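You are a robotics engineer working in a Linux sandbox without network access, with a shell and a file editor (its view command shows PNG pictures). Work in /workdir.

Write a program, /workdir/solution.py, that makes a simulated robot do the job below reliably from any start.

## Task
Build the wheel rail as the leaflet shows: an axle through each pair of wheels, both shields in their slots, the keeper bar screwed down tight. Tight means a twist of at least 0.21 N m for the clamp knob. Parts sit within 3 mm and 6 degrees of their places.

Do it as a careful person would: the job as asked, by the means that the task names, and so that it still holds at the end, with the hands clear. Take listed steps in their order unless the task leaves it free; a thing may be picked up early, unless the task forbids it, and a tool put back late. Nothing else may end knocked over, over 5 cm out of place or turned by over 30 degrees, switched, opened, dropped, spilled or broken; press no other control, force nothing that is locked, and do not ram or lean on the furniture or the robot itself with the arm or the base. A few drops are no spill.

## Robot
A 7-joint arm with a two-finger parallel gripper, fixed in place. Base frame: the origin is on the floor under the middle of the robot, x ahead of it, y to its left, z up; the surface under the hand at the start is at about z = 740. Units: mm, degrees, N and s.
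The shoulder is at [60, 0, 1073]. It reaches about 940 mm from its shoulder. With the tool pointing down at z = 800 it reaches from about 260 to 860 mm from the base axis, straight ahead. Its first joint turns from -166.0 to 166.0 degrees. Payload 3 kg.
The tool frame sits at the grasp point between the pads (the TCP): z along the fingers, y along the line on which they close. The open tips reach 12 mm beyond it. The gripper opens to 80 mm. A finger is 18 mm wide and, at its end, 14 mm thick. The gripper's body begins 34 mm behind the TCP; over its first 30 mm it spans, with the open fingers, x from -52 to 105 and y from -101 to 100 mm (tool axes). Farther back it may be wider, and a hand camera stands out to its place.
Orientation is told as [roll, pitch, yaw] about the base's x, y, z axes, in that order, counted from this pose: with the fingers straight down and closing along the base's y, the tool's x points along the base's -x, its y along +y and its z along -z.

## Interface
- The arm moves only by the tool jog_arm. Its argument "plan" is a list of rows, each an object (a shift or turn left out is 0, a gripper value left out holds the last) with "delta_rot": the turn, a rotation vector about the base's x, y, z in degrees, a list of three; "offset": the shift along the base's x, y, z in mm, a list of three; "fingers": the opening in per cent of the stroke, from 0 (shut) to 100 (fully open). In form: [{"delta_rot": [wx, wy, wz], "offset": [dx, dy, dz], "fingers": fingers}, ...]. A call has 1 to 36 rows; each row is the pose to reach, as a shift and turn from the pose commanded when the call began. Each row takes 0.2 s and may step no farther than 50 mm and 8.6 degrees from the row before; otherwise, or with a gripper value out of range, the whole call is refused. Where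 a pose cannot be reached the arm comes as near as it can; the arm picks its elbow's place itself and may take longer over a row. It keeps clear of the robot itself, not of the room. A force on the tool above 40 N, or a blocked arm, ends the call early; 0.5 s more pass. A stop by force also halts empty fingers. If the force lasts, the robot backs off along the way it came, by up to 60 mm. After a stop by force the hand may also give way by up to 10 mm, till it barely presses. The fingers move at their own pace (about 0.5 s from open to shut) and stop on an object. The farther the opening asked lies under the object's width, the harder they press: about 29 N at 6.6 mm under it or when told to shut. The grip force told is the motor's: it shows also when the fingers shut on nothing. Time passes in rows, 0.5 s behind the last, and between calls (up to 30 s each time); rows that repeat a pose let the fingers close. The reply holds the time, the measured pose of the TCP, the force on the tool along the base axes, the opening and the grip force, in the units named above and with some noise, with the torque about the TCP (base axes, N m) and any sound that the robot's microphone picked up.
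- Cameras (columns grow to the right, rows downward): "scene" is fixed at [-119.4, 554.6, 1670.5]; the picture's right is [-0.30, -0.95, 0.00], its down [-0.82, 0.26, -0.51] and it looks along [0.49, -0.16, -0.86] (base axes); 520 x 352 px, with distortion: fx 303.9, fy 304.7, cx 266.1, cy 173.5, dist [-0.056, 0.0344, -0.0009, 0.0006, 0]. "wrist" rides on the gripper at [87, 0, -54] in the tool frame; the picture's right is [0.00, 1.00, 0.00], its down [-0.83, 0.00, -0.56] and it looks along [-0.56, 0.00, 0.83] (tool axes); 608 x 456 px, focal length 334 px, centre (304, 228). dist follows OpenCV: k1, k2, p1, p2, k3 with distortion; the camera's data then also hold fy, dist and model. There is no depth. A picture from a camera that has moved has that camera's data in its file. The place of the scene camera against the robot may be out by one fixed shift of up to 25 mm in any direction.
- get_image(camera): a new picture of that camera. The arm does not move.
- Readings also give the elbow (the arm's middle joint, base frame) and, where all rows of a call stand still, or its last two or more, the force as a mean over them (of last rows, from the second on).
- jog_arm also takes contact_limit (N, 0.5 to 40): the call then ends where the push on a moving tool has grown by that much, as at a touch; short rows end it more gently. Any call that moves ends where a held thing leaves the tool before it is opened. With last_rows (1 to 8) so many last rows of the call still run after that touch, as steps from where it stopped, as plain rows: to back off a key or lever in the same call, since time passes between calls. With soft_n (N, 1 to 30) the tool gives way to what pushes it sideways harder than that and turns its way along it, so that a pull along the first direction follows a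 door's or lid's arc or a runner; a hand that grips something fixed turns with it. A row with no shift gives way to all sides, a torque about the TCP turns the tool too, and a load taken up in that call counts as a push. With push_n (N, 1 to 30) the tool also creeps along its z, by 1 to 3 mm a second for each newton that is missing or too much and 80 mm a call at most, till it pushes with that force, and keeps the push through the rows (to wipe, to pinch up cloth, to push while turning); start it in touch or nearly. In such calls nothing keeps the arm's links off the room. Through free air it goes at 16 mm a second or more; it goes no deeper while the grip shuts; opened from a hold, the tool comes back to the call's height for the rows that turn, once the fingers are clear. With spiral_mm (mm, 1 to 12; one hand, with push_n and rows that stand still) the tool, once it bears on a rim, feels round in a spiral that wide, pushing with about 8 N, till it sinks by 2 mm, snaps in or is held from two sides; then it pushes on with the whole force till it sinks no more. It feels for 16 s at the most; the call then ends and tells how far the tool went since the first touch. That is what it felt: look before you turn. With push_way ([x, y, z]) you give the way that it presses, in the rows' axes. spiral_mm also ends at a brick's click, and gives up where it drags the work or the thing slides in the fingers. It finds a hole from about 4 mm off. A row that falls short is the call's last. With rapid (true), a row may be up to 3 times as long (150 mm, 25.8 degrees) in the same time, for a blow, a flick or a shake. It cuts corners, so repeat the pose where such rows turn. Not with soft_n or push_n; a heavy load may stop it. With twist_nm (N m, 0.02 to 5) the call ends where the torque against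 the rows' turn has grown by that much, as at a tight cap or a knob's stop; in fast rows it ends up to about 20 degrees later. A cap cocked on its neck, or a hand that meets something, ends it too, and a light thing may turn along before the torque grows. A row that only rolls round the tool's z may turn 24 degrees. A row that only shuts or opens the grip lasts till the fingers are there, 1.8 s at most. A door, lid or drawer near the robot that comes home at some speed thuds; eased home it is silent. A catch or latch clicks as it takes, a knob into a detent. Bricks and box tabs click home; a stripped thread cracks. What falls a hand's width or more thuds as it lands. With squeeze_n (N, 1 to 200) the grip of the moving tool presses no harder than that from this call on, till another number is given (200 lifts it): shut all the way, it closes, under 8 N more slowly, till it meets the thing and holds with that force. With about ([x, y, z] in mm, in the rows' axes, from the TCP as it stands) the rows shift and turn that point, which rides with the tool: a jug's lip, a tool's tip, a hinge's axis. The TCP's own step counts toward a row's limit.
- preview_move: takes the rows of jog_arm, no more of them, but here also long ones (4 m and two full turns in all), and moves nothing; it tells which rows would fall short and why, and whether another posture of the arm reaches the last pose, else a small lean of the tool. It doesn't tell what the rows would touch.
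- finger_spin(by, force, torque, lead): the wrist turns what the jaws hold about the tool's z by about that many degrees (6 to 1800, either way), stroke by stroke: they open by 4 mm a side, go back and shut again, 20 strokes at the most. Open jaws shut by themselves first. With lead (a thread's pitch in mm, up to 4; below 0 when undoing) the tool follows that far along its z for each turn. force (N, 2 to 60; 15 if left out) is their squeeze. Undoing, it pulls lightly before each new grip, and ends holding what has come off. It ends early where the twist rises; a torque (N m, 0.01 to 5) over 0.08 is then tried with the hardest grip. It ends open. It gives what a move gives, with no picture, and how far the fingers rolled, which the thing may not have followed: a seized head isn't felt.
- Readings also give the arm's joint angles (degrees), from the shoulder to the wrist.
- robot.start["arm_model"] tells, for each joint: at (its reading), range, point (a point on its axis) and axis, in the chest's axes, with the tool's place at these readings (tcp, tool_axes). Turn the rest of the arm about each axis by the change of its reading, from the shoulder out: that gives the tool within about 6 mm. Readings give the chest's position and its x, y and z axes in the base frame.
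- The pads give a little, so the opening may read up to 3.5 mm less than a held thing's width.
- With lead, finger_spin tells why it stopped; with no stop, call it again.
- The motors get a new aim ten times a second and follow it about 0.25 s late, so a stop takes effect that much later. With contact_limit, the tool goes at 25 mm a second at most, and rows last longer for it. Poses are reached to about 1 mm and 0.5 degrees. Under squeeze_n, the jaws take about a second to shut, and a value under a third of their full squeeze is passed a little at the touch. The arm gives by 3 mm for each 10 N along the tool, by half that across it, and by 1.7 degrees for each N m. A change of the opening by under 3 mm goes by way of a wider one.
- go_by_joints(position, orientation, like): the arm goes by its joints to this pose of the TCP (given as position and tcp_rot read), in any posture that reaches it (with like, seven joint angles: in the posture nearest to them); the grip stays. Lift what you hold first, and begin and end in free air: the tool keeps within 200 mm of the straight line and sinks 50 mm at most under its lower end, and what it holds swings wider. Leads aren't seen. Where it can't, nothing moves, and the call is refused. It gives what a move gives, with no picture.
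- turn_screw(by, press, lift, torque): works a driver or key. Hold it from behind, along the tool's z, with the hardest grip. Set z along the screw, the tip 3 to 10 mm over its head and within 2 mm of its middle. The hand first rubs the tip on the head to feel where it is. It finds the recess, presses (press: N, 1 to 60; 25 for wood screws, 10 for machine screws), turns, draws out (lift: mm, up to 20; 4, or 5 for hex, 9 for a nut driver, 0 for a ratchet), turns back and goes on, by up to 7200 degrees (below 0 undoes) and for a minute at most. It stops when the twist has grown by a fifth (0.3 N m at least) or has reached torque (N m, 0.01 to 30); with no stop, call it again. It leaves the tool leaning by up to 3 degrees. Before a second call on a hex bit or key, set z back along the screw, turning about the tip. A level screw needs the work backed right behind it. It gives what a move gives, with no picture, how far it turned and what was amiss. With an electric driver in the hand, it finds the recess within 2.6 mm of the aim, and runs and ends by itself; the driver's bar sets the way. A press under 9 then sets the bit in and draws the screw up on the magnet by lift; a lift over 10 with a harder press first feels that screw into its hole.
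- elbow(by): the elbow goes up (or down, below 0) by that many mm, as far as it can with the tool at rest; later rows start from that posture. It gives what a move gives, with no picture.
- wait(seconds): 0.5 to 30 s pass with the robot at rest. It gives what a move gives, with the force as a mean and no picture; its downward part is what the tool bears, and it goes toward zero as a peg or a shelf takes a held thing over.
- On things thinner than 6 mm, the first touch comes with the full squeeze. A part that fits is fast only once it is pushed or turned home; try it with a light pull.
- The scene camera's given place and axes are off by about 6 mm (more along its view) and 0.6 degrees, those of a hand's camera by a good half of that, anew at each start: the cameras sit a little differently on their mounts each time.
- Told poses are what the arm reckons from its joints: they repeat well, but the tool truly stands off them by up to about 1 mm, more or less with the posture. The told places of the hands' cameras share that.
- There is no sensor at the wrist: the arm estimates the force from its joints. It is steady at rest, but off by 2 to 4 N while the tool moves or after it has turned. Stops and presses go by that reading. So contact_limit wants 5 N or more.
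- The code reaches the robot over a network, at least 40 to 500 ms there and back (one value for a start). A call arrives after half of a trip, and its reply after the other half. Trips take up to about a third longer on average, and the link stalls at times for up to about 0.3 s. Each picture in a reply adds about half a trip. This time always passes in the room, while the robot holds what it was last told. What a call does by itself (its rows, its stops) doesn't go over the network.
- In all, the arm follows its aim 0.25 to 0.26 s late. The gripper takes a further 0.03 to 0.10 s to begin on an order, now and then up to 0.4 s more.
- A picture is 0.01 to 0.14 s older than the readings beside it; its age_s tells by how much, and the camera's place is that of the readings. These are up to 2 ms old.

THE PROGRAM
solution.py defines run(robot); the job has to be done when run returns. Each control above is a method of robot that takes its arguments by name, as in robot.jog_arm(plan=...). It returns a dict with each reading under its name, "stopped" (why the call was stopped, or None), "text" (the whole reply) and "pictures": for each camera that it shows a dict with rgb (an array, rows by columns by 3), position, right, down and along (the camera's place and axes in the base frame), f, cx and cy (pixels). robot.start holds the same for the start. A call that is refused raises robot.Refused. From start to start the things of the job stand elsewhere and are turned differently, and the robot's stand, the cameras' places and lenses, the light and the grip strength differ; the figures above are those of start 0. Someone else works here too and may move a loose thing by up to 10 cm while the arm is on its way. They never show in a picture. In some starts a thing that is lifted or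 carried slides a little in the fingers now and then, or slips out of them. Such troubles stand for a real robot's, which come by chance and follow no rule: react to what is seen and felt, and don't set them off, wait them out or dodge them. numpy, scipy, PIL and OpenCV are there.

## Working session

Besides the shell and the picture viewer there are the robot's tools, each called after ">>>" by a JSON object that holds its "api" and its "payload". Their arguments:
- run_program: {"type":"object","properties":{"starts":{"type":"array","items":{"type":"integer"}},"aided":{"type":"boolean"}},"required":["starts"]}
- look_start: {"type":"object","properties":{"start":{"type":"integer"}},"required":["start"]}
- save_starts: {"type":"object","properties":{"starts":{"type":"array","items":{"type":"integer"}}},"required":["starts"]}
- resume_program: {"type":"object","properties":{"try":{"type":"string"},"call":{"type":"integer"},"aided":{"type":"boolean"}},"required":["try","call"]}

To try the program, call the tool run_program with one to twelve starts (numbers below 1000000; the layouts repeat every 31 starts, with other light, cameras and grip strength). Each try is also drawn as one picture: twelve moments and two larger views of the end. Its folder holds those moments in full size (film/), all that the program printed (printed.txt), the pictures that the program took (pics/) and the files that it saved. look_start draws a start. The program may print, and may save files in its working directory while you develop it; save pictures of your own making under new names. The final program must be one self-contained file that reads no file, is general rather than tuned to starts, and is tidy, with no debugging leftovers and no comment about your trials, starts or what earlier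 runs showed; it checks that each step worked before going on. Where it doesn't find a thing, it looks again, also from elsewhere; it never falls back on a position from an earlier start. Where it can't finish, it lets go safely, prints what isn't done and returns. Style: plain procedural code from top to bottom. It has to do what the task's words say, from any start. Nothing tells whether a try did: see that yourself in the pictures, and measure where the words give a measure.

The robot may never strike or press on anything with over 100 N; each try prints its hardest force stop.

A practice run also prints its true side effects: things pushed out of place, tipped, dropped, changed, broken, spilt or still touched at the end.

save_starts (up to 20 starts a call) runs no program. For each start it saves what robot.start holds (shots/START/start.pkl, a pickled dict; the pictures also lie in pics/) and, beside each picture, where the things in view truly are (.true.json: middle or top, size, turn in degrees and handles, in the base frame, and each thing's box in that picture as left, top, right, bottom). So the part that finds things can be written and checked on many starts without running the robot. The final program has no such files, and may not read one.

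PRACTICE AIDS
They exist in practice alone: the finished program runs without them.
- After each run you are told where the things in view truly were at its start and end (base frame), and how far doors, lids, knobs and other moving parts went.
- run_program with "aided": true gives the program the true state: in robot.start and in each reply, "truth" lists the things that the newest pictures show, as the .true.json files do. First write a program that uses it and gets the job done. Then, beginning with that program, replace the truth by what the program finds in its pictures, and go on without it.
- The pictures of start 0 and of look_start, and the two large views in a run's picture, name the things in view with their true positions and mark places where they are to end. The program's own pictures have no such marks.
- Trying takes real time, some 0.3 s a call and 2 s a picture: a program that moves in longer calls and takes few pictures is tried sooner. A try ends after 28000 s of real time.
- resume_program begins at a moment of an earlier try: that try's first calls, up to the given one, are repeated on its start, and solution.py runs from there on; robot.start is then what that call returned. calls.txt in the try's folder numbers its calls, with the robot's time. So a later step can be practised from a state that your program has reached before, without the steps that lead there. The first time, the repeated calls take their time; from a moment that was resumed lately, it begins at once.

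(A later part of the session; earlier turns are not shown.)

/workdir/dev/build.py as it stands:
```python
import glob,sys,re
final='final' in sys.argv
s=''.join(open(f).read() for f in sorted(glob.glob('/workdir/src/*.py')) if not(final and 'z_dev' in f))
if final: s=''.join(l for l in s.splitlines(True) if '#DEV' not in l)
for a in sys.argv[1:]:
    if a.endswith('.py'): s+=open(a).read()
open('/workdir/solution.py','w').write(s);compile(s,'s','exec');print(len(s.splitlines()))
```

```bash
cd /workdir && cat src/b_vision.py
```

```text
# ---------------------------------------------------------------- what is known

STATE = {}
THINGS = []
TOOL = {'id': -1, 'kind': 'tool', 'pose': np.eye(4), 'on': None, 'lost': False}


def add_thing(kind, place, on=None):
    """Notes a thing; with `on`, its pose counts from that thing and rides with it."""
    THINGS.append({'id': len(THINGS), 'kind': kind, 'pose': place, 'on': on, 'lost': on is None,
                   'fallen': False, 'placed': False, 'least share': 0.3, 'shoves': 0, 'strokes': 0})
    return THINGS[-1]


def where(thing):
    return where(thing['on']) @ thing['pose'] if thing['on'] else thing['pose']


def set_place(thing, place, on):
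    thing['on'], thing['pose'] = on, inv(where(on)) @ place if on else place


def lose(thing):
    """Notes that the thing is not where it was; a part may then lie in any way."""
    thing.update({'lost': True, 'fallen': thing['kind'] in RACKS, 'placed': False})


def things(*kinds):
    return [thing for thing in THINGS if thing['kind'] in kinds]


def the(kind):
    return things(kind)[0]


def known(thing):
    return not thing['lost'] and (thing['on'] is None or known(thing['on']))


def bodies(among=THINGS, without=()):
    return [(SHAPES[t['kind']], where(t)) for t in among if t not in without and known(t)]


def finger_bodies(tool, opening):
    return [(SHAPES['finger'], tool @ pose(yaw=yaw) @ pose(y=opening / 2)) for yaw in (0, 180)]


# ---------------------------------------------------------------- pictures

WOOD_CHROMA = np.array([0.18, -0.22])
EDGE_MIN = 3.5


def make_view(picture, tool, opening):
    rgb = picture['rgb'].astype(np.float32)
    return {'rgb': rgb, 'tones': 16 * np.sqrt(cv2.GaussianBlur(rgb, (0, 0), 0.6) + 10), 'tool': tool,
            'fingers': finger_bodies(tool, opening), 'f': picture['f'],
            'centre': np.array([picture['cx'], picture['cy']]) - 0.5}


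def camera(view):
    return view['tool'] @ STATE['mount']


def project(view, points):
    """Pixels of the points, and which of them lie in the picture."""
    local = apply(inv(camera(view)), points)
    pixels = view['centre'] + view['f'] * local[:, :2] / np.maximum(local[:, 2:], 1)
    size = view['rgb'].shape[1::-1]
    return pixels, (local[:, 2] > 10) & (pixels > 3).all(axis=1) & (pixels < np.subtract(size, 4)).all(axis=1)


def hidden(points, eye, obstacles, grown=-0.1):
    """Which points have an obstacle, grown by so much, between them and the eye."""
    out = np.zeros(len(points), bool)
    for shape, place in obstacles:
        to_local = inv(place)
        start, end = apply(to_local, points), apply(to_local, eye)
        ray = end - start + 1e-9
        a, b = (shape['low'] - grown - start) / ray, (shape['high'] + grown - start) / ray
        near = ~out & (np.minimum(a, b).max(axis=1).clip(0) < np.maximum(a, b).min(axis=1))
        if near.any():
            normals, offsets = shape['planes'][:, :3], shape['planes'][:, 3] - grown
            at_start, at_end = start[near] @ normals.T + offsets, normals @ end + offsets
            crossing = at_start / (at_start - at_end + 1e-9)
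            enter = np.where(at_start > 0, np.where(at_end > 0, 2, crossing), 0)
            leave = np.where((at_start <= 0) & (at_end > 0), crossing, 1)
            out[near] = (np.maximum.reduceat(enter, shape['firsts'], axis=1)
                         < np.minimum.reduceat(leave, shape['firsts'], axis=1)).any(axis=1)
    return out


def in_sight(view, points, obstacles):
    seen = project(view, points)[1]
    eye = camera(view)[:3, 3]
    seen[seen] = ~hidden(points[seen], eye, view['fingers'], 0.6)
    seen[seen] = ~hidden(points[seen], eye, obstacles)
    return seen


def chroma(view):
    """Log red and log blue against green, and log green."""
    logs = np.log(cv2.GaussianBlur(view['rgb'], (0, 0), 0.7) + 8)
    return np.dstack([logs[..., 0] - logs[..., 1], logs[..., 2] - logs[..., 1], logs[..., 1]])


def balance_colours(views):
    """Takes the bench's wood, the commonest warm colour, as the reference for all colours."""
    pixels = np.vstack([chroma(view)[::4, ::4].reshape(-1, 3) for view in views])
    wood = np.median(pixels[pixels[:, 0] - pixels[:, 1] > 0.3], axis=0)
    for _ in range(3):
        wood = np.median(pixels[norm(pixels[:, :2] - wood[:2], axis=1) < 0.12], axis=0)
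    STATE['cast'] = wood - np.r_[WOOD_CHROMA, 0]


def colours(view):
    if 'colours' not in view:
        red, blue, light = (chroma(view) - STATE['cast']).transpose(2, 0, 1)
        grey = np.hypot(red + 0.01, blue - 0.025) < 0.1
        contrast = cv2.morphologyEx(light, cv2.MORPH_GRADIENT, np.ones((7, 7)))
        streaks = sum(cv2.morphologyEx(light, way, np.ones((9, 9))) for way in (cv2.MORPH_TOPHAT, cv2.MORPH_BLACKHAT))
        view['colours'] = {
            'wood': np.hypot(red - WOOD_CHROMA[0], blue - WOOD_CHROMA[1]) < 0.11,
            'grey': grey & (light > -0.8), 'black': (light < -0.7) & (np.hypot(red, blue) < 0.2),
            'plain': grey & (contrast < 0.12),
            'shiny': (cv2.blur(streaks, (5, 5)) > 0.13) & (np.hypot(red, blue) < 0.22),
            'yellow': (blue < -0.25) & (red < -0.25 * blue), 'green': (red < -0.065) & (blue < -0.3 * red),
            'orange': (red > 0.36) & (blue < -0.4 * red), 'red': (red > 0.3) & (blue > -0.3 * red),
            'brass': (red > 0.1) & (blue < -0.4) & (blue < -1.7 * red)}
    return view['colours']


def coloured(view, colour, points):
    column, row = project(view, points)[0].round().astype(int).T
    return colours(view)[colour][row, column]


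def colour_share(thing, views):
    """The share of a thing's marks in sight that show its colour."""
    hits, obstacles = [], bodies(without=[thing] if thing['kind'] in ONE_COLOURED else [])
    for view, (colour, marks) in product(views, SHAPES[thing['kind']]['marks']):
        points = apply(where(thing), marks)
        hits += list(coloured(view, colour, points[in_sight(view, points, obstacles)]))
    return np.mean(hits) if len(hits) > 2 else 0.0


# ---------------------------------------------------------------- finding things roughly

CELL = 4
CELL_XS, CELL_YS = np.arange(-400, 1100, CELL), np.arange(-1000, 1050, CELL)


def uncovered(view, covers):
    """1 in the pixels that neither the fingers nor the covers take up, else 0."""
    free = np.ones(view['rgb'].shape[:2], np.float32)
    for shape, place in view['fingers'] + covers:
        points = apply(place, shape['edges'][:, 0])
        pixels, inside = project(view, points[apply(inv(camera(view)), points)[:, 2] > 10])
        if inside.any():
            outline = cv2.convexHull(pixels.astype(np.int32))
            cv2.fillConvexPoly(free, outline, 0)
            cv2.polylines(free, [outline], True, 0, 7)
    return free


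def cells_to_pixels(view, z):
    lens = np.array([[view['f'], 0, view['centre'][0]], [0, view['f'], view['centre'][1]], [0, 0, 1]])
    cells = np.array([[0, CELL, CELL_XS[0]], [CELL, 0, CELL_YS[0]], [0, 0, z], [0, 0, 1]])
    return lens @ inv(camera(view))[:3] @ cells


def plan_map(views, frees, colour, z, doubt=0.1):
    """Seen from above: how far the views agree that the colour lies at that height."""
    total, count = 0.3 * doubt, doubt
    for view, free in zip(views, frees):
        layers = cv2.warpPerspective(np.dstack([colours(view)[colour] * free, free]), cells_to_pixels(view, z),
                                     (len(CELL_YS), len(CELL_XS)), flags=cv2.INTER_LINEAR | cv2.WARP_INVERSE_MAP)
        total, count = total + layers[..., 0], count + layers[..., 1]
    return total / np.maximum(count, 3 * doubt)


def likely_places(marks, views, covers, z, yaws, count=3):
    """The level poses at height z at which the views best show the marks, with their scores."""
    margin = 300 // CELL
    rows, columns = len(CELL_XS), len(CELL_YS)
    frees = [uncovered(view, covers) for view in views]
    maps = {(colour, h): np.pad((plan_map(views, frees, colour, z + h) * 100).astype(np.int16), margin)
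            for colour, points in marks for h in set(points[:, 2])}
    best, best_yaw = np.zeros((rows, columns), np.int16), np.zeros((rows, columns))
    for yaw in yaws:
        score = np.zeros_like(best)
        for colour, points in marks:
            cells = (apply(pose(yaw=yaw), points)[:, :2] / CELL).round().astype(int) + margin
            for (i, j), h in zip(cells, points[:, 2]):
                score += maps[colour, h][i:i + rows, j:j + columns]
        best_yaw[score > best] = yaw
        best = np.maximum(best, score)
    places = []
    for _ in range(count):
        i, j = np.unravel_index(best.argmax(), best.shape)
        score = best[i, j] / 100 / sum(len(points) for _, points in marks)
        places.append((score, pose(CELL_XS[i], CELL_YS[j], z, best_yaw[i, j])))
        cv2.circle(best, (int(j), int(i)), 24 // CELL, 0, -1)
    return places


def work_area():
    """1 in the cells that were bare wood at the start or lie by a board."""
    area = cv2.erode(STATE['wood'], np.ones((3, 3)), borderValue=0)
    for shape, place in bodies(things(*BOARD_TOPS)):
        corners = apply(place, grid(*zip(shape['low'] - 50, shape['high'] + 50)))
        cells = (corners[:, 1::-1] - [CELL_YS[0], CELL_XS[0]]) / CELL
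        cv2.fillConvexPoly(area, cv2.convexHull(cells.astype(np.int32)), 1)
    return area


def unexplained(view, kind):
    """1 in the pixels where no other thing could be taken for a part of that kind, else 0."""
    drawings = [(shape, place @ pose(0, 26, 39)) for shape, place in bodies(things('leaflet'))]
    free = uncovered(view, bodies(things(kind)) + drawings)
    if kind == 'axle':
        free *= cv2.warpPerspective(work_area(), cells_to_pixels(view, STATE['bench']), free.shape[::-1])
        for thing in filter(known, THINGS):
            for column, row in visible_edges(thing, view)[1].round().astype(int).tolist():
                cv2.circle(free, (column, row), 4, 0, -1)
    return free


def likely_poses(kind, views, avoid=(), count=8):
    """The poses, however turned, at which the views best show a part's colour, with their scores.
    They are bred from random tries, away from the places to avoid."""
    chance = np.random.default_rng(0)
    colour, edges = SHAPES[kind]['marks'][0][0], SHAPES[kind]['edges']
    edges = chance.permutation(edges[edges[:, 0, 2] > 10] if kind == 'knob' else edges)[:90]
    marks, halo = (edges[:, 0] + out * (edges[:, 2] + edges[:, 3]) for out in (-1.3 if kind == 'axle' else -0.6, 4))
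    frees = [unexplained(view, kind) for view in views]
    corner = np.array([CELL_XS[0], CELL_YS[0], STATE['bench'] - 2])
    volume = np.dstack([plan_map(views, frees, colour, corner[2] + z, 1) for z in range(0, 120, CELL)])
    cells = np.argwhere(volume > 0.4)
    for place in avoid:
        cells = cells[norm((corner + CELL * cells - place[:3, 3])[:, :2], axis=1) > 70]
    if not len(cells):
        return []
    weights = volume[tuple(cells.T)].astype(float) ** 10
    angles = np.c_[chance.uniform(-180, 180, 20000), chance.laplace(0, 12, 20000), chance.uniform(-180, 180, 20000)]
    tries = np.c_[corner + CELL * chance.choice(cells, 20000, p=weights / weights.sum()), angles]
    tries[:, :3] -= Rotation.from_euler('xyz', angles, degrees=True).apply(chance.choice(marks, 20000))

    def score(numbers, points):
        turns = Rotation.from_euler('xyz', numbers[:, 3:], degrees=True).as_matrix()
        points = (turns @ points.T + (numbers[:, :3] - corner)[..., None]) / CELL
        return map_coordinates(volume, points.transpose(1, 0, 2), order=1).mean(axis=1)

    def merit(numbers):
        return score(numbers, marks) - 0.35 * score(numbers, halo) - (kind == 'axle') * abs(numbers[:, 4]) / 250

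    tries = tries[np.argsort(-merit(tries))[:400]]
    sizes = norm([marks[:, [1, 2]], marks[:, [0, 2]], marks[:, [0, 1]]], axis=2).max(axis=1)
    for step in np.geomspace(8, 0.7, 16):
        brood = tries + chance.normal(0, step, (16, *tries.shape)) * np.r_[0.6, 0.6, 0.6, np.degrees(1 / sizes)]
        brood[0] = tries
        scores = merit(brood.reshape(-1, 6)).reshape(16, -1)
        tries = brood[scores.argmax(axis=0), np.arange(len(tries))]
    poses = []
    for k in np.argsort(-scores.max(axis=0)):
        place = pose(*tries[k, :3], *tries[k, :2:-1])
        apart = [depth_outside(SHAPES[kind], apply(inv(other) @ place, marks)).max() for _, other in poses]
        if len(poses) < count and min(apart, default=np.inf) > 5:
            poses.append((score(tries[[k]], marks)[0], place))
    return poses


# ---------------------------------------------------------------- measuring things by their edges

def visible_edges(thing, view):
    """Points on the edges and outlines that the view shows, with their pixels and normals."""
    place, edges = where(thing), SHAPES[thing['kind']]['edges']
    to_eye = apply(inv(place), camera(view)[:3, 3]) - edges[:, 0]
    left, right = ((edges[:, side] * to_eye).sum(axis=1) > 0 for side in (2, 3))
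    sharp = (edges[:, 2] * edges[:, 3]).sum(axis=1) < 0.7
    edges = edges[(left != right) | sharp & left]
    points = apply(place, edges[:, 0])
    pixels = project(view, points)[0]
    along = project(view, apply(place, edges[:, 0] + 0.1 * edges[:, 1]))[0] - pixels
    along /= norm(along, axis=1, keepdims=True) + 1e-12
    spacing = np.where(abs(along) > 0.7, 4, 2)
    keep = np.unique(np.c_[pixels // spacing, spacing], axis=0, return_index=True)[1]
    keep = keep[in_sight(view, points[keep], bodies())]
    return points[keep], pixels[keep], along[keep, ::-1] * [1, -1]


def edge_profiles(view, pixels, normals, reach):
    """The strength of edges across each pixel, in half pixels from -reach to reach."""
    steps = np.arange(-2 * reach - 1, 2 * reach + 2) / 2
    tones = 0
    for aside in (-1.5, 0, 1.5):
        at = (pixels + normals[:, ::-1] * [aside, -aside])[:, None] + normals[:, None] * steps[:, None]
        tones = tones + cv2.remap(view['tones'], at.astype(np.float32), None, cv2.INTER_CUBIC,
                                  borderMode=cv2.BORDER_REPLICATE) / 3
    return norm(tones[:, 2:] - tones[:, :-2], axis=2)


def nearest_edges(profiles):
    """For each profile: the offset in pixels of its clearest edge, and whether there is one."""
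    before, here, after = profiles[:, :-2], profiles[:, 1:-1], profiles[:, 2:]
    offsets = (np.arange(here.shape[1]) - here.shape[1] // 2) / 2
    peaks = (here >= before) & (here > after) & (here > EDGE_MIN)
    best = np.arange(len(here)), (peaks * np.sqrt(here) / (1 + (offsets / offsets[-1]) ** 2)).argmax(axis=1)
    curve = np.minimum(before[best] - 2 * here[best] + after[best], -1e-6)
    return offsets[best[1]] + 0.25 * (before[best] - after[best]) / curve * peaks[best], peaks[best]


def edge_evidence(thing, views, axes, reach):
    """Edge profiles, and how each edge shifts with the thing (6 columns) and with the camera (6 more)."""
    profiles, slopes = [np.zeros((0, 4 * reach + 1))], [np.zeros((0, 12))]
    for view in views:
        points, pixels, normals = visible_edges(thing, view)
        if len(points):
            eye = camera(view)
            local = apply(inv(eye), points)
            pull = np.c_[normals, -(normals * local[:, :2]).sum(axis=1) / local[:, 2]] * view['f'] / local[:, 2:]
            world = pull @ eye[:3, :3].T
            lever = np.radians(np.cross(points - where(thing)[:3, 3], world))
            in_tool = -world @ view['tool'][:3, :3]
            tool_lever = np.radians(np.cross(apply(inv(view['tool']), points), in_tool))
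            slopes.append(np.c_[world @ axes, lever @ axes, in_tool, tool_lever])
            profiles.append(edge_profiles(view, pixels, normals, reach))
    return np.vstack(profiles), np.vstack(slopes)


def best_guess(profiles, slopes, spread):
    """Tries many small changes of pose and returns the one that lays most edges on edges."""
    chance = np.random.default_rng(0)
    some = chance.permutation(len(slopes))[:400]
    strength, slopes = profiles[some] / (profiles[some] + 2 * EDGE_MIN), slopes[some]
    middle, best = strength.shape[1] // 2, np.zeros(len(spread))
    for scale in (1, 0.4, 0.15):
        width = 1 + 2 * int(0.25 * scale * np.median(norm(slopes * spread, axis=1)))
        blurred = cv2.blur(maximum_filter1d(strength, width, axis=1), (width, 1))
        tries = (best + chance.uniform(-scale, scale, (1500, len(spread))) * spread).clip(-spread, spread)
        tries[0] = best
        columns = (2 * tries @ slopes.T + middle).round().astype(int).clip(0, 2 * middle)
        scores = blurred[np.arange(len(slopes)), columns].mean(axis=1)
        best = tries[(scores - 0.004 * ((tries / spread) ** 2).sum(axis=1)).argmax()]
    return best


def fit(thing, views, spread, axes=np.eye(3), mount_spread=(1e-4,) * 6):
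    """Moves the thing, by about the spread at most (3 shifts, 3 turns), till its edges lie on those
    in the views, and with a mount spread the camera too. Returns the share of its edges found;
    edges that run a rare way count more."""
    spread, total = np.r_[spread, mount_spread], np.zeros(12)
    share = 0.0
    for reach in (30, 4, 3, 2, 2):
        profiles, slopes = edge_evidence(thing, views, axes, reach)
        if len(slopes) < 12:
            return 0.0
        if reach > 4:
            change = best_guess(profiles, slopes, spread)
        else:
            offsets, found = nearest_edges(profiles)
            change, prior = np.zeros(12), (3 / spread) ** 2
            for _ in range(5):
                weighted = slopes.T * found / (1 + ((offsets - slopes @ change) * 4 / reach) ** 2)
                change = np.linalg.solve(weighted @ slopes + np.diag(prior), weighted @ offsets - prior * total)
            telling = slopes[:, :3] ** 2
            share = np.average(found & (abs(offsets - slopes @ change) < 0.8),
                               weights=1 + telling @ (1 / (telling.mean(axis=0) + 0.05 * telling.mean())))
        total += change
        set_place(thing, moved(where(thing), axes @ change[:3], axes @ change[3:6]), thing['on'])
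        STATE['mount'] = moved(np.eye(4), change[6:9], change[9:]) @ STATE['mount']
    return share


def best_fit(thing, starts, views, spread, axes):
    """Fits the thing from each starting pose and keeps the best fit, the first unless another is clearly better."""
    fits = []
    for thing['pose'] in starts:
        fits.append((fit(thing, views, spread, axes) * (0.84 if fits else 1), thing['pose']))
    log('    . fits', np.array([f[0] for f in fits])) if len(fits) > 1 else 0  #DEV
    share, thing['pose'] = max(fits, key=lambda result: result[0])
    return share


def level(shift, yaw, height=0.01, tilt=0.001):
    """The spread for a thing that stands on something level."""
    return shift, shift, height, tilt, tilt, yaw
```

```bash
cd /workdir && cat src/c_motion.py
```

```text
# ---------------------------------------------------------------- where the hand can be

DOWN = np.diag([-1.0, 1.0, -1.0, 1.0])
SHOULDER = np.array([60.0, 0.0, 1073.0])
UPPER_ARM, FOREARM = 326.6, 392.8
WRIST_RANGE = (-105, 195)
CARRY_Z = 882


class Trouble(Exception):
    """A step did not go as it should."""


class Blocked(Trouble):
    """A part cannot be had for now."""


def tool_pose(radius, bearing, z, roll, lean_x, lean_y):
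    """The tool's pose from its place, roll and lean, counted round the shoulder."""
    upright = pose(radius, 0, z, roll) @ DOWN
    return pose(*SHOULDER[:2], yaw=bearing) @ moved(upright, 0, (lean_x, lean_y, 0))


def tool_numbers(tool):
    """The reverse of tool_pose."""
    bearing = heading(tool[:3, 3] - SHOULDER)
    local = inv(pose(*SHOULDER[:2], yaw=bearing)) @ tool @ DOWN
    axis = np.cross(UP, local[:3, 2])
    lean = axis / (norm(axis) + 1e-12) * np.degrees(np.arctan2(norm(axis), local[2, 2]))
    middle = np.mean(WRIST_RANGE)
    roll = middle + wrap(heading(turn(-lean) @ local[:3, 0]) - middle)
    return np.array([local[0, 3], bearing, local[2, 3], roll, lean[0], lean[1]])


def distance_out(place):
    return norm((place[:3, 3] - SHOULDER)[:2])


def within_reach(tool):
    """Whether the arm's length and its last two joints allow the pose, with the elbow up."""
    axis = tool[:3, 2]
    last_joint = tool[:3, 3] - 207 * axis - SHOULDER
    across = last_joint - last_joint @ axis * axis
    wrist = last_joint - 88 * across / norm(across)
    stretch, out = norm(wrist), norm(wrist[:2])
    if not (218 < stretch < 714 and norm(last_joint[:2]) > 230):
        return False
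    at_wrist = np.degrees(np.arccos((FOREARM ** 2 + stretch ** 2 - UPPER_ARM ** 2) / (2 * FOREARM * stretch)))
    forearm = pose(yaw=heading(wrist), pitch=at_wrist + 12 - heading((out, wrist[2])))[:3, 0]
    bend = heading((forearm @ axis, forearm @ across / norm(across)))
    missed = any(norm((goal - tool)[:3, 3]) < 60 and norm(turn_between(goal, tool)) < 15 for goal in STATE['missed'])
    roll_left = np.ptp(WRIST_RANGE) / 2 - abs(tool_numbers(tool)[3] - np.mean(WRIST_RANGE))
    return bend > -25 and roll_left > max(0, -1.5 * bend) and not missed


def held():
    return [thing for thing in THINGS if thing['on'] is TOOL]


def too_near(body, other, margin):
    for (shape, place), (other_shape, other_place) in ((body, other), (other, body)):
        points = apply(inv(other_place) @ place, shape['edges'][:, 0])
        points = points[((points > other_shape['low'] - margin) & (points < other_shape['high'] + margin)).all(axis=1)]
        if len(points) and depth_outside(other_shape, points).min() < margin:
            return True
    return False


def bounds(body):
    shape, place = body
    corners = apply(place, shape['box'])
    return corners.min(axis=0), corners.max(axis=0)


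def lowest_point(movers):
    return min(apply(place, shape['edges'][:, 0])[:, 2].min() for shape, place in movers)


def all_clear(movers, without, margin):
    """Whether the bodies keep the margin from all known things but those left out."""
    boxes = [bounds(mover) for mover in movers]
    for body in bodies(without=without):
        low, high = bounds(body)
        for mover, (mover_low, mover_high) in zip(movers, boxes):
            if (mover_low < high + margin).all() and (low < mover_high + margin).all():
                if too_near(mover, body, margin):
                    return False
    return True


def floor_under(place):
    """The height of the bench, or of the board on it, under the place."""
    spot = np.array([[*place[:2, 3], STATE['bench'] + 1]])
    return STATE['bench'] + max([0] + [top for kind, top in BOARD_TOPS.items() if known(the(kind))
                                       and depth_outside(SHAPES[kind], apply(inv(where(the(kind))), spot)) < 0])


def over_bench(tool, margin=15):
    """Whether the hand and the wrist keep inside the bench's ends, where a wall may stand."""
    local = inv(STATE['bench middle']) @ tool
    hand = abs(apply(local, SHAPES['hand']['edges'][:, 0])[:, 0]).max()
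    wrist = abs(apply(local, (0, 0, -230))[0]) + 115
    return max(hand, wrist) + margin < STATE['bench length'] / 2


def hand_fits(tool, opening, without=(), margin=0.3):
    hand = finger_bodies(tool, opening) + [(SHAPES['hand'], tool)]
    return (within_reach(tool) and over_bench(tool) and lowest_point(hand) > STATE['bench']
            and all_clear(hand, held() + list(without), margin))


# ---------------------------------------------------------------- moving

def note(reply):
    roll, pitch, yaw = reply['tcp_rot']
    TOOL['pose'] = pose(*reply['position'], yaw, pitch, roll) @ DOWN
    STATE['reply'], STATE['opening'] = reply, reply['opening']


def follow(path, openings=None, **options):
    """Runs through the poses, one a row. Returns False where a touch that was asked for ends it."""
    openings = openings or [None] * len(path)
    for first in range(0, len(path), 36):
        rows = []
        for goal, opening in zip(path[first:first + 36], openings[first:]):
            rows.append({'offset': (goal - STATE['aim'])[:3, 3].tolist(),
                         'delta_rot': turn_between(STATE['aim'], goal).tolist()})
            if opening is not None:
                rows[-1]['fingers'] = min(100.0, opening / 0.8)
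        note(STATE['robot'].jog_arm(plan=rows, **options))
        stopped = STATE['reply']['stopped']
        if stopped and 'left the tool' in stopped:
            note(STATE['robot'].wait(seconds=0.5))
            STATE['aim'] = TOOL['pose']
            if not held():
                return follow(path[first:], openings[first:], **options)
        reached = TOOL['pose']
        miss, miss_turn = (reached - goal)[:3, 3], turn_between(goal, reached)
        trace(len(rows), options, miss, miss_turn)  #DEV
        astray = goal is not STATE['aim'] and (norm(miss) > 6 or norm(miss_turn) > 4)
        drift = 0 if 'contact_limit' in options else 0.3
        STATE['aim'] = reached if stopped or astray and drift else moved(goal, drift * miss, drift * miss_turn)
        for part in held():
            if STATE['opening'] < part['width'] / 3:
                set_place(part, where(part), None)
                lose(part)
                raise Trouble(f"the {part['kind']} has slipped out of the fingers")
        if stopped or astray:
            if 'contact_limit' in options:
                return False
            STATE['mishaps'] += 1
            STATE['missed'] += [] if stopped else [goal]
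            raise Blocked(f"a move fell short ({stopped or 'out of reach'})")
    return True


def line(start, goal, step):
    shift, rotation = (goal - start)[:3, 3], turn_between(start, goal)
    count = int(max(norm(shift) / step, norm(rotation) / 7.5)) + 1
    return [moved(start, shift * k / count, rotation * k / count) for k in range(1, count + 1)]


def move(goal, step=30):
    follow(line(STATE['aim'], goal, step) + [goal])


def feel(goal, force=7, step=4):
    """Goes slowly to the goal. Returns False where the tool meets something first."""
    return follow(line(STATE['aim'], goal, step), contact_limit=force)


def set_fingers(opening, **options):
    follow([STATE['aim']] * 2, [opening] * 2, **options)


def raised(tool, z=CARRY_Z):
    return moved(tool, UP * max(0, z - tool[2, 3]))


def straighten_arm():
    """Brings the elbow back over the arm where it has wandered aside."""
    if abs(STATE['reply']['joint angles'][2]) > 40:
        move(raised(STATE['aim'], 950))
        reply, (_, bearing, _, roll, _, _) = STATE['reply'], tool_numbers(TOOL['pose'])
        note(STATE['robot'].go_by_joints(position=reply['position'], orientation=reply['tcp_rot'],
                                         like=[bearing, 0, 0, 130, 0, 40, -roll]))
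        STATE['aim'] = TOOL['pose']
        log('straightened', reply['joint angles'], STATE['reply']['joint angles'])  #DEV


def arc(start, end, drawn_in):
    """Poses a row apart on a way round the shoulder, drawn in by so much at its middle."""
    a, b = tool_numbers(start), tool_numbers(end)
    wound = -STATE['reply']['joint angles'][6]
    a[3] = wound + wrap(a[3] - wound)
    count = int(max(abs(b - a)[3] / 16, drawn_in / 20)) + 1
    while True:
        way = [tool_pose(*(a + (b - a) * t - [drawn_in * np.sin(np.pi * t), 0, 0, 0, 0, 0]))
               for t in np.linspace(0, 1, count + 1)]
        longest = max(max(norm((q - p)[:3, 3]) / 45, norm(turn_between(p, q)) / 8) for p, q in zip(way, way[1:]))
        if longest < 1:
            return way
        count = int(count * longest) + 1


def travel(goal, opening=None):
    """Goes up, round the shoulder and down to the goal, drawing in to pass what stands in the way."""
    if not held() and STATE['reply']['grip_force'] > 5 and STATE['opening'] > 2:
        set_fingers(STATE['opening'] + 6)
    straighten_arm()
    start, end = raised(STATE['aim']), raised(goal)
    ways = []
    for drawn_in in (0, 60, 130, 220):
        way = arc(start, end, drawn_in)
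        ways.append((sum(not hand_fits(step, 80, margin=10) for step in way[2:-2]) / len(way), way))
        if not ways[-1][0]:
            break
    way = min(ways, key=lambda choice: choice[0])[1]
    log('    . ways', np.array([w[0] for w in ways])) if ways[0][0] else 0  #DEV
    path = line(STATE['aim'], start, 30) + way[1:] + line(end, goal, 30) + [goal]
    rising = len(line(STATE['aim'], start, 30))
    follow(path, [None] * rising + [None if held() else opening] * (len(path) - rising))


def approach(goal, opening):
    """Goes straight to a goal close by, else from above."""
    close_by = norm((goal - STATE['aim'])[:3, 3]) < 45 and norm(turn_between(STATE['aim'], goal)) < 45
    if close_by and STATE['reply']['grip_force'] < 5:
        move(goal)
    else:
        travel(moved(goal, UP * 22), opening)
        if not feel(goal, 9):
            raise Trouble('the fingers met something on the way down')


def snap():
    picture = STATE['robot'].get_image(camera='wrist')['pictures']['wrist']
    tool = TOOL['pose'].copy()
    tool[:3, :3] = camera_axes(picture) @ STATE['told mount'][:3, :3].T
    keep(tool)  #DEV
    return make_view(picture, tool, STATE['opening'])


def camera_axes(picture):
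    return Rotation.from_matrix(np.array([picture['right'], picture['down'], picture['along']]).T).as_matrix()


def viewpoints(place, across, height):
    """The tool's poses for a picture of the place that the arm can take, those from straight above first."""
    bearing = heading(place[:3, 3] - SHOULDER)
    for aside, (pitch, back) in product((0, 20, -20, 35, -35), (
            (26, 0), (26, -60), (15, 50), (0, 120), (-15, 200), (26, 90), (35, -110), (0, 220), (-15, 300))):
        eye = pose(*place[:2, 3], STATE['bench'], bearing, roll=aside) @ pose(-back, 0, height, across, pitch) @ DOWN
        tool = eye @ pose(*-STATE['mount'][:3, 3])
        if hand_fits(tool, 80, margin=8):
            yield tool


def look_from(tool):
    if tool is None:
        raise Blocked('a place to look at is out of reach')
    travel(tool, 80)
    return snap()


def look_down_on(thing, height=255):
    """A picture from above, with a long thing's length across it."""
    place = where(thing)
    across = wrap(heading(place[:3, 0]) + 90 - heading(place[:3, 3] - SHOULDER), 180)
    return look_from(next(viewpoints(place, across * (thing['kind'] in ('frame', 'shield', 'keeper')), height), None))


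def look_around(place):
    """Pictures of the place from three points that lie well out of line, and else as near to it as may be."""
    def merit(tools):
        eyes = np.array([(tool @ STATE['mount'] - place)[:3, 3] * [1, 1, 0] for tool in tools])
        sides = eyes - np.roll(eyes, 1, axis=0)
        out_of_line = norm(np.cross(sides[0], sides[1])) / norm(sides, axis=1).max()
        return min(out_of_line, 105) - norm(eyes) / 6

    tools = list(viewpoints(place, 0, 270))
    tools = max(combinations(tools, 3), key=merit, default=tools)
    return [look_from(tool) for tool in sorted(tools, key=lambda tool: tool_numbers(tool)[1])]
```

```bash
cd /workdir && cat src/d_find.py; cat src/z_dev.py; cat dev/inject.py; cat dev/ev.sh dev/rec.sh
```

```text
# ---------------------------------------------------------------- finding everything

# Stops from which to look over the bench: distance, bearing and sideways lean.
SURVEYS = (((450, 0, 0), (630, -32, -12), (630, -12, 0), (630, 12, 0), (630, 34, 12)),
           ((640, 55, 8), (660, 28, 0), (560, 0, 0), (660, -25, 0), (560, -42, -10), (430, -40, -8), (430, 50, 8)))
OUT_OF_SIGHT = pose(z=5000)
YAW_SPANS = {'axle board': 360, 'shield tray': 360, 'knob': 1}
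RACKS = {'wheel': ('wheel tray', [pose(*slot) for slot in WHEEL_SLOTS]),
         'axle': ('axle board', [pose(*slot, yaw=90) for slot in AXLE_SLOTS]),
         'shield': ('shield tray', [pose(*slot) for slot in SHIELD_SLOTS]),
         'keeper': ('shield tray', [pose(0, y, 5.2) for y in (65, 20, -18)]),
         'knob': ('shield tray', [pose(x, 55, 5.2) for x in (-140, 0, 140)])}
LIES = pose(), pose(roll=90), pose(pitch=90)
# Places on the frame where a fallen part comes to rest and is hard to make out.
NOOKS = {'axle': [pose(x, y, 53, yaw=90) for x in (-64, 0, 64) for y in (-20, 0, 20)]}
# Changes of pose that leave most of a part's outline where it was.
LOOK_ALIKES = {'knob': [pose(yaw=20), pose(yaw=-20)], 'axle': [pose(x) for x in (3, -3, 6, -6)],
               'shield': [pose(x) for x in (6, -6, 12, -12, 18, -18, 24, -24)]}
# How far a part may be from its seat, along the seat's axes, and yet be in it or on its way in.
PLAY = {'wheel': (4, 5, 4), 'axle': (60, 3, 3), 'shield': (3, 3, 3), 'keeper': (3, 3, 3), 'knob': (3, 3, 8)}


def begin(robot):
    THINGS.clear()
    note(robot.start)
    wrist, scene = (robot.start['pictures'][name] for name in ('wrist', 'scene'))
    eye = pose(*wrist['position'])
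    eye[:3, :3] = camera_axes(wrist)
    mount = inv(TOOL['pose']) @ eye
    spot = np.add(scene['position'], np.multiply(scene['along'], (BENCH_Z - scene['position'][2]) / scene['along'][2]))
    STATE.update({'robot': robot, 'aim': TOOL['pose'], 'told mount': mount, 'mount': mount,
                  'bench': BENCH_Z, 'bench middle': pose(*spot), 'bench length': np.inf,
                  'bearing': heading(spot - SHOULDER), 'mishaps': 0, 'missed': []})


def survey(stops):
    views = []
    for radius, bearing, lean in stops:
        tool = tool_pose(radius, STATE['bearing'] + bearing, 1100, 0, lean, 20)
        if over_bench(tool):
            travel(tool, 80)
            views.append(snap())
            views[-1]['fingers'] += bodies(held())
    return views


def marks_of(thing):
    """The thing's own marks, and some on top of each part that it bears."""
    marks = list(SHAPES[thing['kind']]['marks'])
    for part in THINGS:
        if part['on'] is thing and not part['lost']:
            for colour, points in SHAPES[part['kind']]['marks']:
                top = points[points[:, 2] > points[:, 2].max() - 2]
                marks.append((colour, apply(part['pose'], top[::len(top) // 10 + 1]) - 3 * UP))
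    return [(colour, np.c_[points[:, :2], 4 * np.round(points[:, 2] / 4)]) for colour, points in marks]


def locate(thing, views):
    """Looks for a lost thing in the views, where it was last seen and wherever its colours show."""
    kind = thing['kind']
    alike = tuple(BOARD_TOPS) if kind == 'leaflet' else ('leaflet', kind)
    yaws = STATE['bearing'] - 180 + np.arange(0, YAW_SPANS.get(kind, 180), 3)
    height = -SHAPES[kind]['low'][2]
    guesses, fits = [thing['pose']], []
    for score, place in likely_places(marks_of(thing), views, bodies(things(*alike)), STATE['bench'] + height, yaws):
        if score > 0.5:
            if kind in GRIPS:
                place[2, 3] = floor_under(place) + height
            guesses.append(place)
    thing['lost'] = False
    for thing['pose'] in guesses:
        share = fit(thing, views, level(8, 30 if kind == 'knob' else 4))
        colour = colour_share(thing, views)
        if share > 0.3 and colour > 0.5:
            fits.append((share + colour, thing['pose']))
        log('locate', kind, share, colour, where(thing))  #DEV
    thing.update({'lost': not fits, 'least share': 0.3})
    thing['pose'] = max(fits, key=lambda result: result[0], default=(0, guesses[0]))[1]


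def righted(kind, place):
    """Of the poses in which a part fills the same room, the most upright one."""
    up = place[2, :3]
    if kind == 'wheel':
        return place @ pose(pitch=heading(up[[2, 0]]))
    if kind == 'axle':
        return place @ pose(roll=-heading(up[[2, 1]]))
    return place @ pose(roll=180) if kind == 'shield' and up[2] < 0 else place


def any_way(kind, shift):
    """The spread for a part that may lie in any way: so much at each of its ends."""
    half = (SHAPES[kind]['high'] - SHAPES[kind]['low']) / 2
    return np.r_[[shift] * 3, np.degrees(shift / np.sqrt(half @ half - half ** 2)).clip(0, 15)]


def free_slots(part):
    """The slots of the part's rack that no other part takes up, the nearest first."""
    rack, slots = RACKS[part['kind']]
    others = [inv(where(the(rack))) @ where(other) for other in things(part['kind'])
              if other is not part and known(other)]
    slots = [slot for slot in slots if all(norm((other - slot)[:3, 3]) > 25 for other in others)]
    return sorted(slots, key=lambda slot: distance_out(where(the(rack)) @ slot))


def laid_down(kind, place, lie):
    """The pose of a part that lies in that way on what is under the place, and its spread."""
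    height, up = floor_under(place) - lowest_point([(SHAPES[kind], lie)]), abs(lie[2, :3])
    spread = any_way(kind, 2.5 if kind == 'axle' else 8) * np.r_[1 - up, up].clip(0.05)
    return pose(*place[:2, 3], height, heading(place[:3, 0])) @ lie, spread


def can_rest(part):
    """Whether the part, where it is taken to be, neither floats nor sticks in something."""
    body = bodies([part])
    gap = lowest_point(body) - STATE['bench']
    return gap > -3 and all_clear(body, [part], -2.5) and (gap < 4 or not all_clear(body, [part], 4))


def sits_in(part, seat, play=3.0):
    """Whether the part's ends and top are within the play of where the seat would have them."""
    size = SHAPES[part['kind']]['high'] * [part['kind'] != 'knob', 0, 1]
    points = grid(both(size[0]), 0, (0, size[2]))
    return any((abs(apply(inv(way) @ where(part), points) - points) < play).all() for way in ways_round(seat))


def with_boss(place, views):
    """Of a knob's two poses with the head there, the one whose boss shows more brass, else the upright one."""
    def brass(way):
        points = apply(way, lathe(2, [(3, 5)], count=6))
        return 2 * way[2, 2] + sum(coloured(view, 'brass', points[in_sight(view, points, [])]).sum() for view in views)

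    return max(place, place @ pose(z=33.5, roll=180), key=brass)


def locate_fallen(part, views, seats):
    """Looks for a part that may lie in any way, or in one of the seats. Returns whether two views show it."""
    kind, last = part['kind'], where(part)
    part['lost'] = True
    guesses = [place for score, place in likely_poses(kind, views) if score > 0.35]
    if kind == 'knob':
        guesses += [pose(*apply(place, 17 * UP) - 17 * UP) for place in guesses[:1]]
        guesses = [with_boss(place, views) @ pose(yaw=yaw) for place in guesses for yaw in (0, 20, 40)]
    nooks = [where(the('frame')) @ nook for nook in NOOKS.get(kind, [])]
    starts = [(place, any_way(kind, 5)) for place in guesses + seats + nooks + [last]]
    starts += [(place, any_way(kind, 2)) for place in guesses[:2]]
    starts += [laid_down(kind, place, lie) for place, lie in product(guesses[:2], LIES[:2])]
    part.update({'lost': False, 'on': None})
    fits = []
    for part['pose'], first in starts:
        for spread in (first, (20, 0.1, 0.1, 0.01, 0.01, 0.01), 0.4 * first):
            share = fit(part, views, spread, part['pose'][:3, :3])
        part['pose'] = righted(kind, part['pose'])
        seated = any(sits_in(part, seat, PLAY[kind]) for seat in seats)
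        trust = 1 if seated or can_rest(part) else 0 if kind == 'axle' else 0.63
        score = trust * share * np.sqrt(colour_share(part, views))
        shown = sorted(len(visible_edges(part, view)[0]) for view in views)[-2]
        if score > 0.45 and shown > 15:
            fits.append((score, part['pose']))
        log('fallen', kind, share, colour_share(part, views), shown, seated or can_rest(part), part['pose'])  #DEV
    part.update({'pose': max(fits, key=lambda result: result[0], default=(0, last))[1], 'lost': not fits})
    return known(part)


def seek_near(part, place, seats):
    """Looks round the place for a lost part. Returns the views."""
    rack = the(RACKS[part['kind']][0])
    views = look_around(place)
    for thing in filter(known, things(*BOARD_TOPS, 'keeper')):
        if not thing['placed'] and sum(len(visible_edges(thing, view)[0]) for view in views) > 500:
            measure(thing, views, level(5, 2))
    slots = free_slots(part)
    seats = seats + [where(rack) @ slot for slot in slots]
    if len(views) > 1 and locate_fallen(part, views, seats) and norm((where(part) - place)[:2, 3]) > 60:
        views += look_around(where(part))
        locate_fallen(part, views, seats)
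    for slot in slots:
        if known(part) and sits_in(part, where(rack) @ slot, (12, 3, 3)):
            along = (inv(where(rack) @ slot) @ where(part))[0, 3]
            part.update({'on': rack, 'pose': slot @ pose(x=along), 'fallen': False})
    return views


def seek(part, seats):
    """Looks for a part that has fallen or been moved: round its last place, then all over the bench.
    Returns the views that show it."""
    kind, views, tried = part['kind'], [], []
    lose(part)
    for stops in ((), (), SURVEYS[0], (), (), SURVEYS[1], (), (), ()):
        views += survey(stops)
        for score, place in likely_poses(kind, views, tried) if views else [(1, where(part))]:
            if score > 0.25 and 200 < distance_out(place) < 920:
                tried.append(place)
                close = seek_near(part, place, seats)
                if known(part):
                    log('sought', kind, part['fallen'], where(part))  #DEV
                    return close
                views += close
                break
    raise Blocked(f'the {kind} is nowhere to be seen')


def find(needed, views=()):
    """Finds lost things that stand upright, looking from more and more places till the needed ones are known."""
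    views, standing = list(views), [thing for thing in THINGS if not thing['on'] and not thing['fallen']]
    for stops in SURVEYS[bool(views):] + ((),):
        for thing in standing:
            if thing['lost'] and views:
                locate(thing, views)
        missing = [thing['kind'] for thing in needed if not known(thing)]
        if not missing:
            return views
        for thing in standing:
            thing['lost'] |= not views
        views += survey(stops)
    raise Trouble(f'the {missing[0]} is nowhere to be seen')


def map_bench(views):
    """Notes the bench's ends, and bare spots on it: their x and y, and the room round them."""
    wood = np.uint8(plan_map(views, [uncovered(view, []) for view in views], 'wood', BENCH_Z) > 0.45)
    cells = grid(CELL_XS, CELL_YS, 0).reshape(*wood.shape, 3)
    top = cells[cv2.morphologyEx(wood, cv2.MORPH_OPEN, np.ones((9, 9))) > 0]
    middle, (length, width), yaw = cv2.minAreaRect(np.float32(top[:, :2]))
    STATE['bench middle'] = pose(*middle, yaw=yaw + 90 * (width > length))
    STATE['bench length'], STATE['wood'] = max(length, width), wood
    room = CELL * cv2.distanceTransform(wood, cv2.DIST_L2, 3)
    STATE['bare spots'] = np.dstack([cells[..., :2], room])[::7, ::7][room[::7, ::7] > 30]
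    log('bench', STATE['bench middle'], STATE['bench length'], len(STATE['bare spots']))  #DEV


def place_camera(views):
    """Measures the camera's place on the hand by the open fingers' dark pads, which stay put in all views."""
    views = [dict(view, tool=np.eye(4), fingers=[]) for view in views]
    pads, axes = {'kind': 'open pads', 'pose': np.eye(4), 'on': None}, STATE['mount'][:3, :3]
    steps = [norm(cv2.morphologyEx(view['tones'], cv2.MORPH_GRADIENT, np.ones((3, 3))), axis=2) for view in views]
    steady = np.log(np.percentile(steps, 25, axis=0) + 5)
    light = np.log(np.median([view['rgb'].mean(axis=2) for view in views], axis=0) + 8)
    shifts = grid(np.arange(-13, 13, 0.5), np.arange(-13, 13, 0.5), np.arange(-18, 18)) @ axes.T

    def mean_at(image, points):
        return np.mean([map_coordinates(image, project(views[0], shifts + point)[0].T[::-1], order=0, mode='nearest')
                        for point in points], axis=0)

    metal, rubber = (grid(8.8, np.outer(SIDES, ys).ravel(), (-5, -1, 3, 8)) for ys in ((50.3, 53), (45.5, 48.3)))
    scores = mean_at(steady, visible_edges(pads, views[0])[0][::2]) + mean_at(light, metal) - mean_at(light, rubber)
    pads['pose'] = pose(*shifts[scores.argmax()])
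    log('blobs', inv(STATE['told mount']) @ inv(pads['pose']) @ STATE['mount'])  #DEV
    for spread in (1.5, 0.8):
        share = fit(pads, views, np.array([0.5, 0.5, 1, 0.001, 0.001, 0.4]) * spread, axes)
        STATE['mount'], pads['pose'] = inv(pads['pose']) @ STATE['mount'], np.eye(4)
        log('pads', share, inv(STATE['told mount']) @ STATE['mount'])  #DEV
    if share < 0.25:
        raise Trouble('the camera does not show the fingers')


def aim_camera():
    """Measures the frame from several sides, and with it how the camera is turned on the hand."""
    frame = the('frame')
    views = [look_down_on(frame, 275)]
    fit(frame, views, level(8, 2))
    for x, y, z, yaw, pitch in ((-70, -20, 135, 25, 0), (90, -30, 120, 90, -15), (60, 0, 135, 180, 0)):
        tool = where(frame) @ pose(x, y, z, yaw, pitch) @ DOWN
        if hand_fits(tool, 80, margin=5):
            travel(tool)
            views.append(snap())
    for scale in (1, 0.4):
        share = fit(frame, views, level(3 * scale, scale, 2 * scale, 0.03),
                    mount_spread=np.array([0.2, 0.2, 0.2, 1, 1, 1]) * scale)
        log('calibrate', share, where(frame), inv(STATE['told mount']) @ STATE['mount'])  #DEV
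    if share < 0.35:
        raise Trouble('the frame does not show where it was seen')
    STATE['bench'] = where(frame)[2, 3]


def find_everything():
    for kind in ('frame', 'wheel tray', 'axle board', 'shield tray', 'leaflet', 'keeper', 'knob', 'knob'):
        add_thing(kind, OUT_OF_SIGHT)
    for kind in ('wheel', 'axle', 'shield'):
        for slot in RACKS[kind][1]:
            add_thing(kind, slot, the(RACKS[kind][0]))
    views = survey(SURVEYS[0])
    balance_colours(views)
    place_camera(views)
    map_bench(views)
    views = find(things(*BOARD_TOPS), views)
    aim_camera()
    for thing in THINGS:
        if known(thing) and not thing['on'] and thing['kind'] != 'frame':
            thing['pose'][2, 3] += STATE['bench'] - BENCH_Z
            loose = thing['kind'] in GRIPS
            share = fit(thing, views, level(8, 30 if thing['kind'] == 'knob' else 2, 7 if loose else 0.01))
            log(thing['kind'], share, where(thing))  #DEV


def look_alikes(thing):
    return [thing['pose'] @ change for change in [pose()] + LOOK_ALIKES.get(thing['kind'], [])]


def measure(thing, views, spread):
    """Measures the thing anew; where it doesn't show, it counts as lost."""
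    before = where(thing)
    share = best_fit(thing, look_alikes(thing), views, spread, before[:3, :3])
    log('measure', thing['kind'], share, colour_share(thing, views), inv(before) @ where(thing))  #DEV
    grey = thing['kind'] in (*BOARD_TOPS, 'axle')
    if share < thing['least share'] or not grey and colour_share(thing, views) < 0.3:
        set_place(thing, before, thing['on'])
        lose(thing)
        raise Trouble(f"the {thing['kind']} is not where it should be")
    thing['least share'] = np.clip(0.62 * share, 0.3, 0.45) if thing['kind'] in BOARD_TOPS else 0.3

import pickle as _pk, time as _tm
_N = [0]
def _f(a):
    if isinstance(a, np.ndarray):
        if a.shape == (4, 4): a = np.r_[a[:3, 3], Rotation.from_matrix(a[:3, :3]).as_euler('xyz', degrees=True)]
        return '[' + ' '.join('%.2f' % x if abs(x) < 10 else '%.1f' % x for x in a) + ']'
    return '%.2f' % a if isinstance(a, (float, np.floating)) else str(a)
def log(*a):
    s = '%.0f ' % STATE['reply']['clock'] + ' '.join(map(_f, a))
    open('log.txt', 'a').write(s + '\n')
def trace(n, options, miss, miss_turn):
    r = STATE['reply']
    extra = [l for l in r['text'].split('\n') if l.split(':')[0] not in ('clock','position','tcp_rot','ft_force','torque','opening','grip_force','joint angles','elbow','chest position','chest axes',"joints allow a turn about the tool's z of") and 'mean f' not in l]
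    log('    .', n, options or '', TOOL['pose'][:3, 3], miss, miss_turn, r['ft_force'], r['torque'][2], r['opening'], r['grip_force'], [int(q) for q in r['joint angles']], extra or '')
def keep(tool):
    _N[0] += 1
    log('  pic', _N[0])
    _pk.dump({'tool': tool, 'opening': STATE['opening'], 'state': {k: v for k, v in STATE.items() if k not in ('robot', 'reply', 'views')}, 'things': THINGS, 'TOOL': TOOL}, open('v%03d.pkl' % _N[0], 'wb'))
def resume(robot):
    import base64
    d = _pk.loads(base64.b64decode(RESUME))
    STATE.update(d['state']); THINGS[:] = d['things']; STATE['robot'] = robot
    for t in THINGS:
        if t['on'] and t['on']['id'] == -1: t['on'] = TOOL
    if isinstance(STATE.get('bare spots'),list): STATE['bare spots']=np.array([[*p[:2,3],r] for r,p in STATE['bare spots']])
    note(robot.jog_arm(plan=[{}]))
    for t in THINGS: t.setdefault('placed', t.get('done', False)); t.setdefault('least share', 0.3)
    globals().update(begin=lambda r: 0, find_everything=lambda: 0)
    return globals().get('DONE', sum(t['placed'] for t in THINGS))

FAST = 1
_real_step = do_step
class _Dropper:
    def __init__(s, robot): s.r = robot; s.armed = None
    def __getattr__(s, n): return getattr(s.r, n)
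    def jog_arm(s, plan, **o):
        if s.armed is not None and held() and len(plan) > 5 and not o:
            k = min(s.armed, len(plan) - 3); s.armed = None; w = held()[0]['width']
            rows = [dict(r, fingers=0 if i <= k else (w + 6) / .8) for i, r in enumerate(plan[:k + 3])]
            s.r.jog_arm(plan=rows); s.r.wait(seconds=0.5)
            rep = s.r.jog_arm(plan=[{'fingers': 0}] * 2)
            log('INJECTED', k)
            return dict(rep, stopped='left the tool')
        return s.r.jog_arm(plan=plan, **o)
def run(robot):
    robot = _Dropper(robot)
    if 'RESUME' in globals(): resume(robot)
    begin(robot); find_everything()
    rng = np.random.default_rng(int(STATE['reply']['position'][0] * 10) + SEED)
    for i in WHICH:
        robot.armed = int(rng.choice(ROWS)) if i in DROP else None
        ok = do_step(robot, *STEPS[i])
        log('==== DONE' if ok else '==== FAILED', i, STEPS[i][0])
        if not ok: print('FAILED', i); break
    clear_hand(robot)
grep "sought\|TROUBLE\|gripped\|====\|INJ\|leant" $1/log.txt | cut -c1-${2:-120}
for r in runs/$1_*; do echo $r; grep "INJ\|sought\|TROUBLE\|====\|gripped\|dragging" $r/log.txt | awk '{ if ($2=="INJECTED") {printf "\n  %s I%s:", $1,$3; on=1} else if (!on) next; else if ($2=="sought") printf " %s(%s z%s r%s p%s)", $3, substr($4,1,1), $7, $8, $9; else if ($2=="TROUBLE") { if ($6!="slipped" || seen) printf " !%s-%s-%s-%s", $4,$5,$6,$7; seen=1 } else if ($2=="gripped") printf " g%s%s", $4, substr($NF,1,1); else if ($2=="dragging") printf " DRAG"; else {printf " %s", $3; on=0; seen=0}}' | cut -c1-${2:-330}; echo; done
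```

```bash
cd /workdir && python dev/build.py && grep -c "_Dropper" solution.py; du -sh runs; df -h /workdir | tail -1
```

```text
1911
0
7.4G	runs
/dev/vda        252G  8.9G   73G  11% /
```

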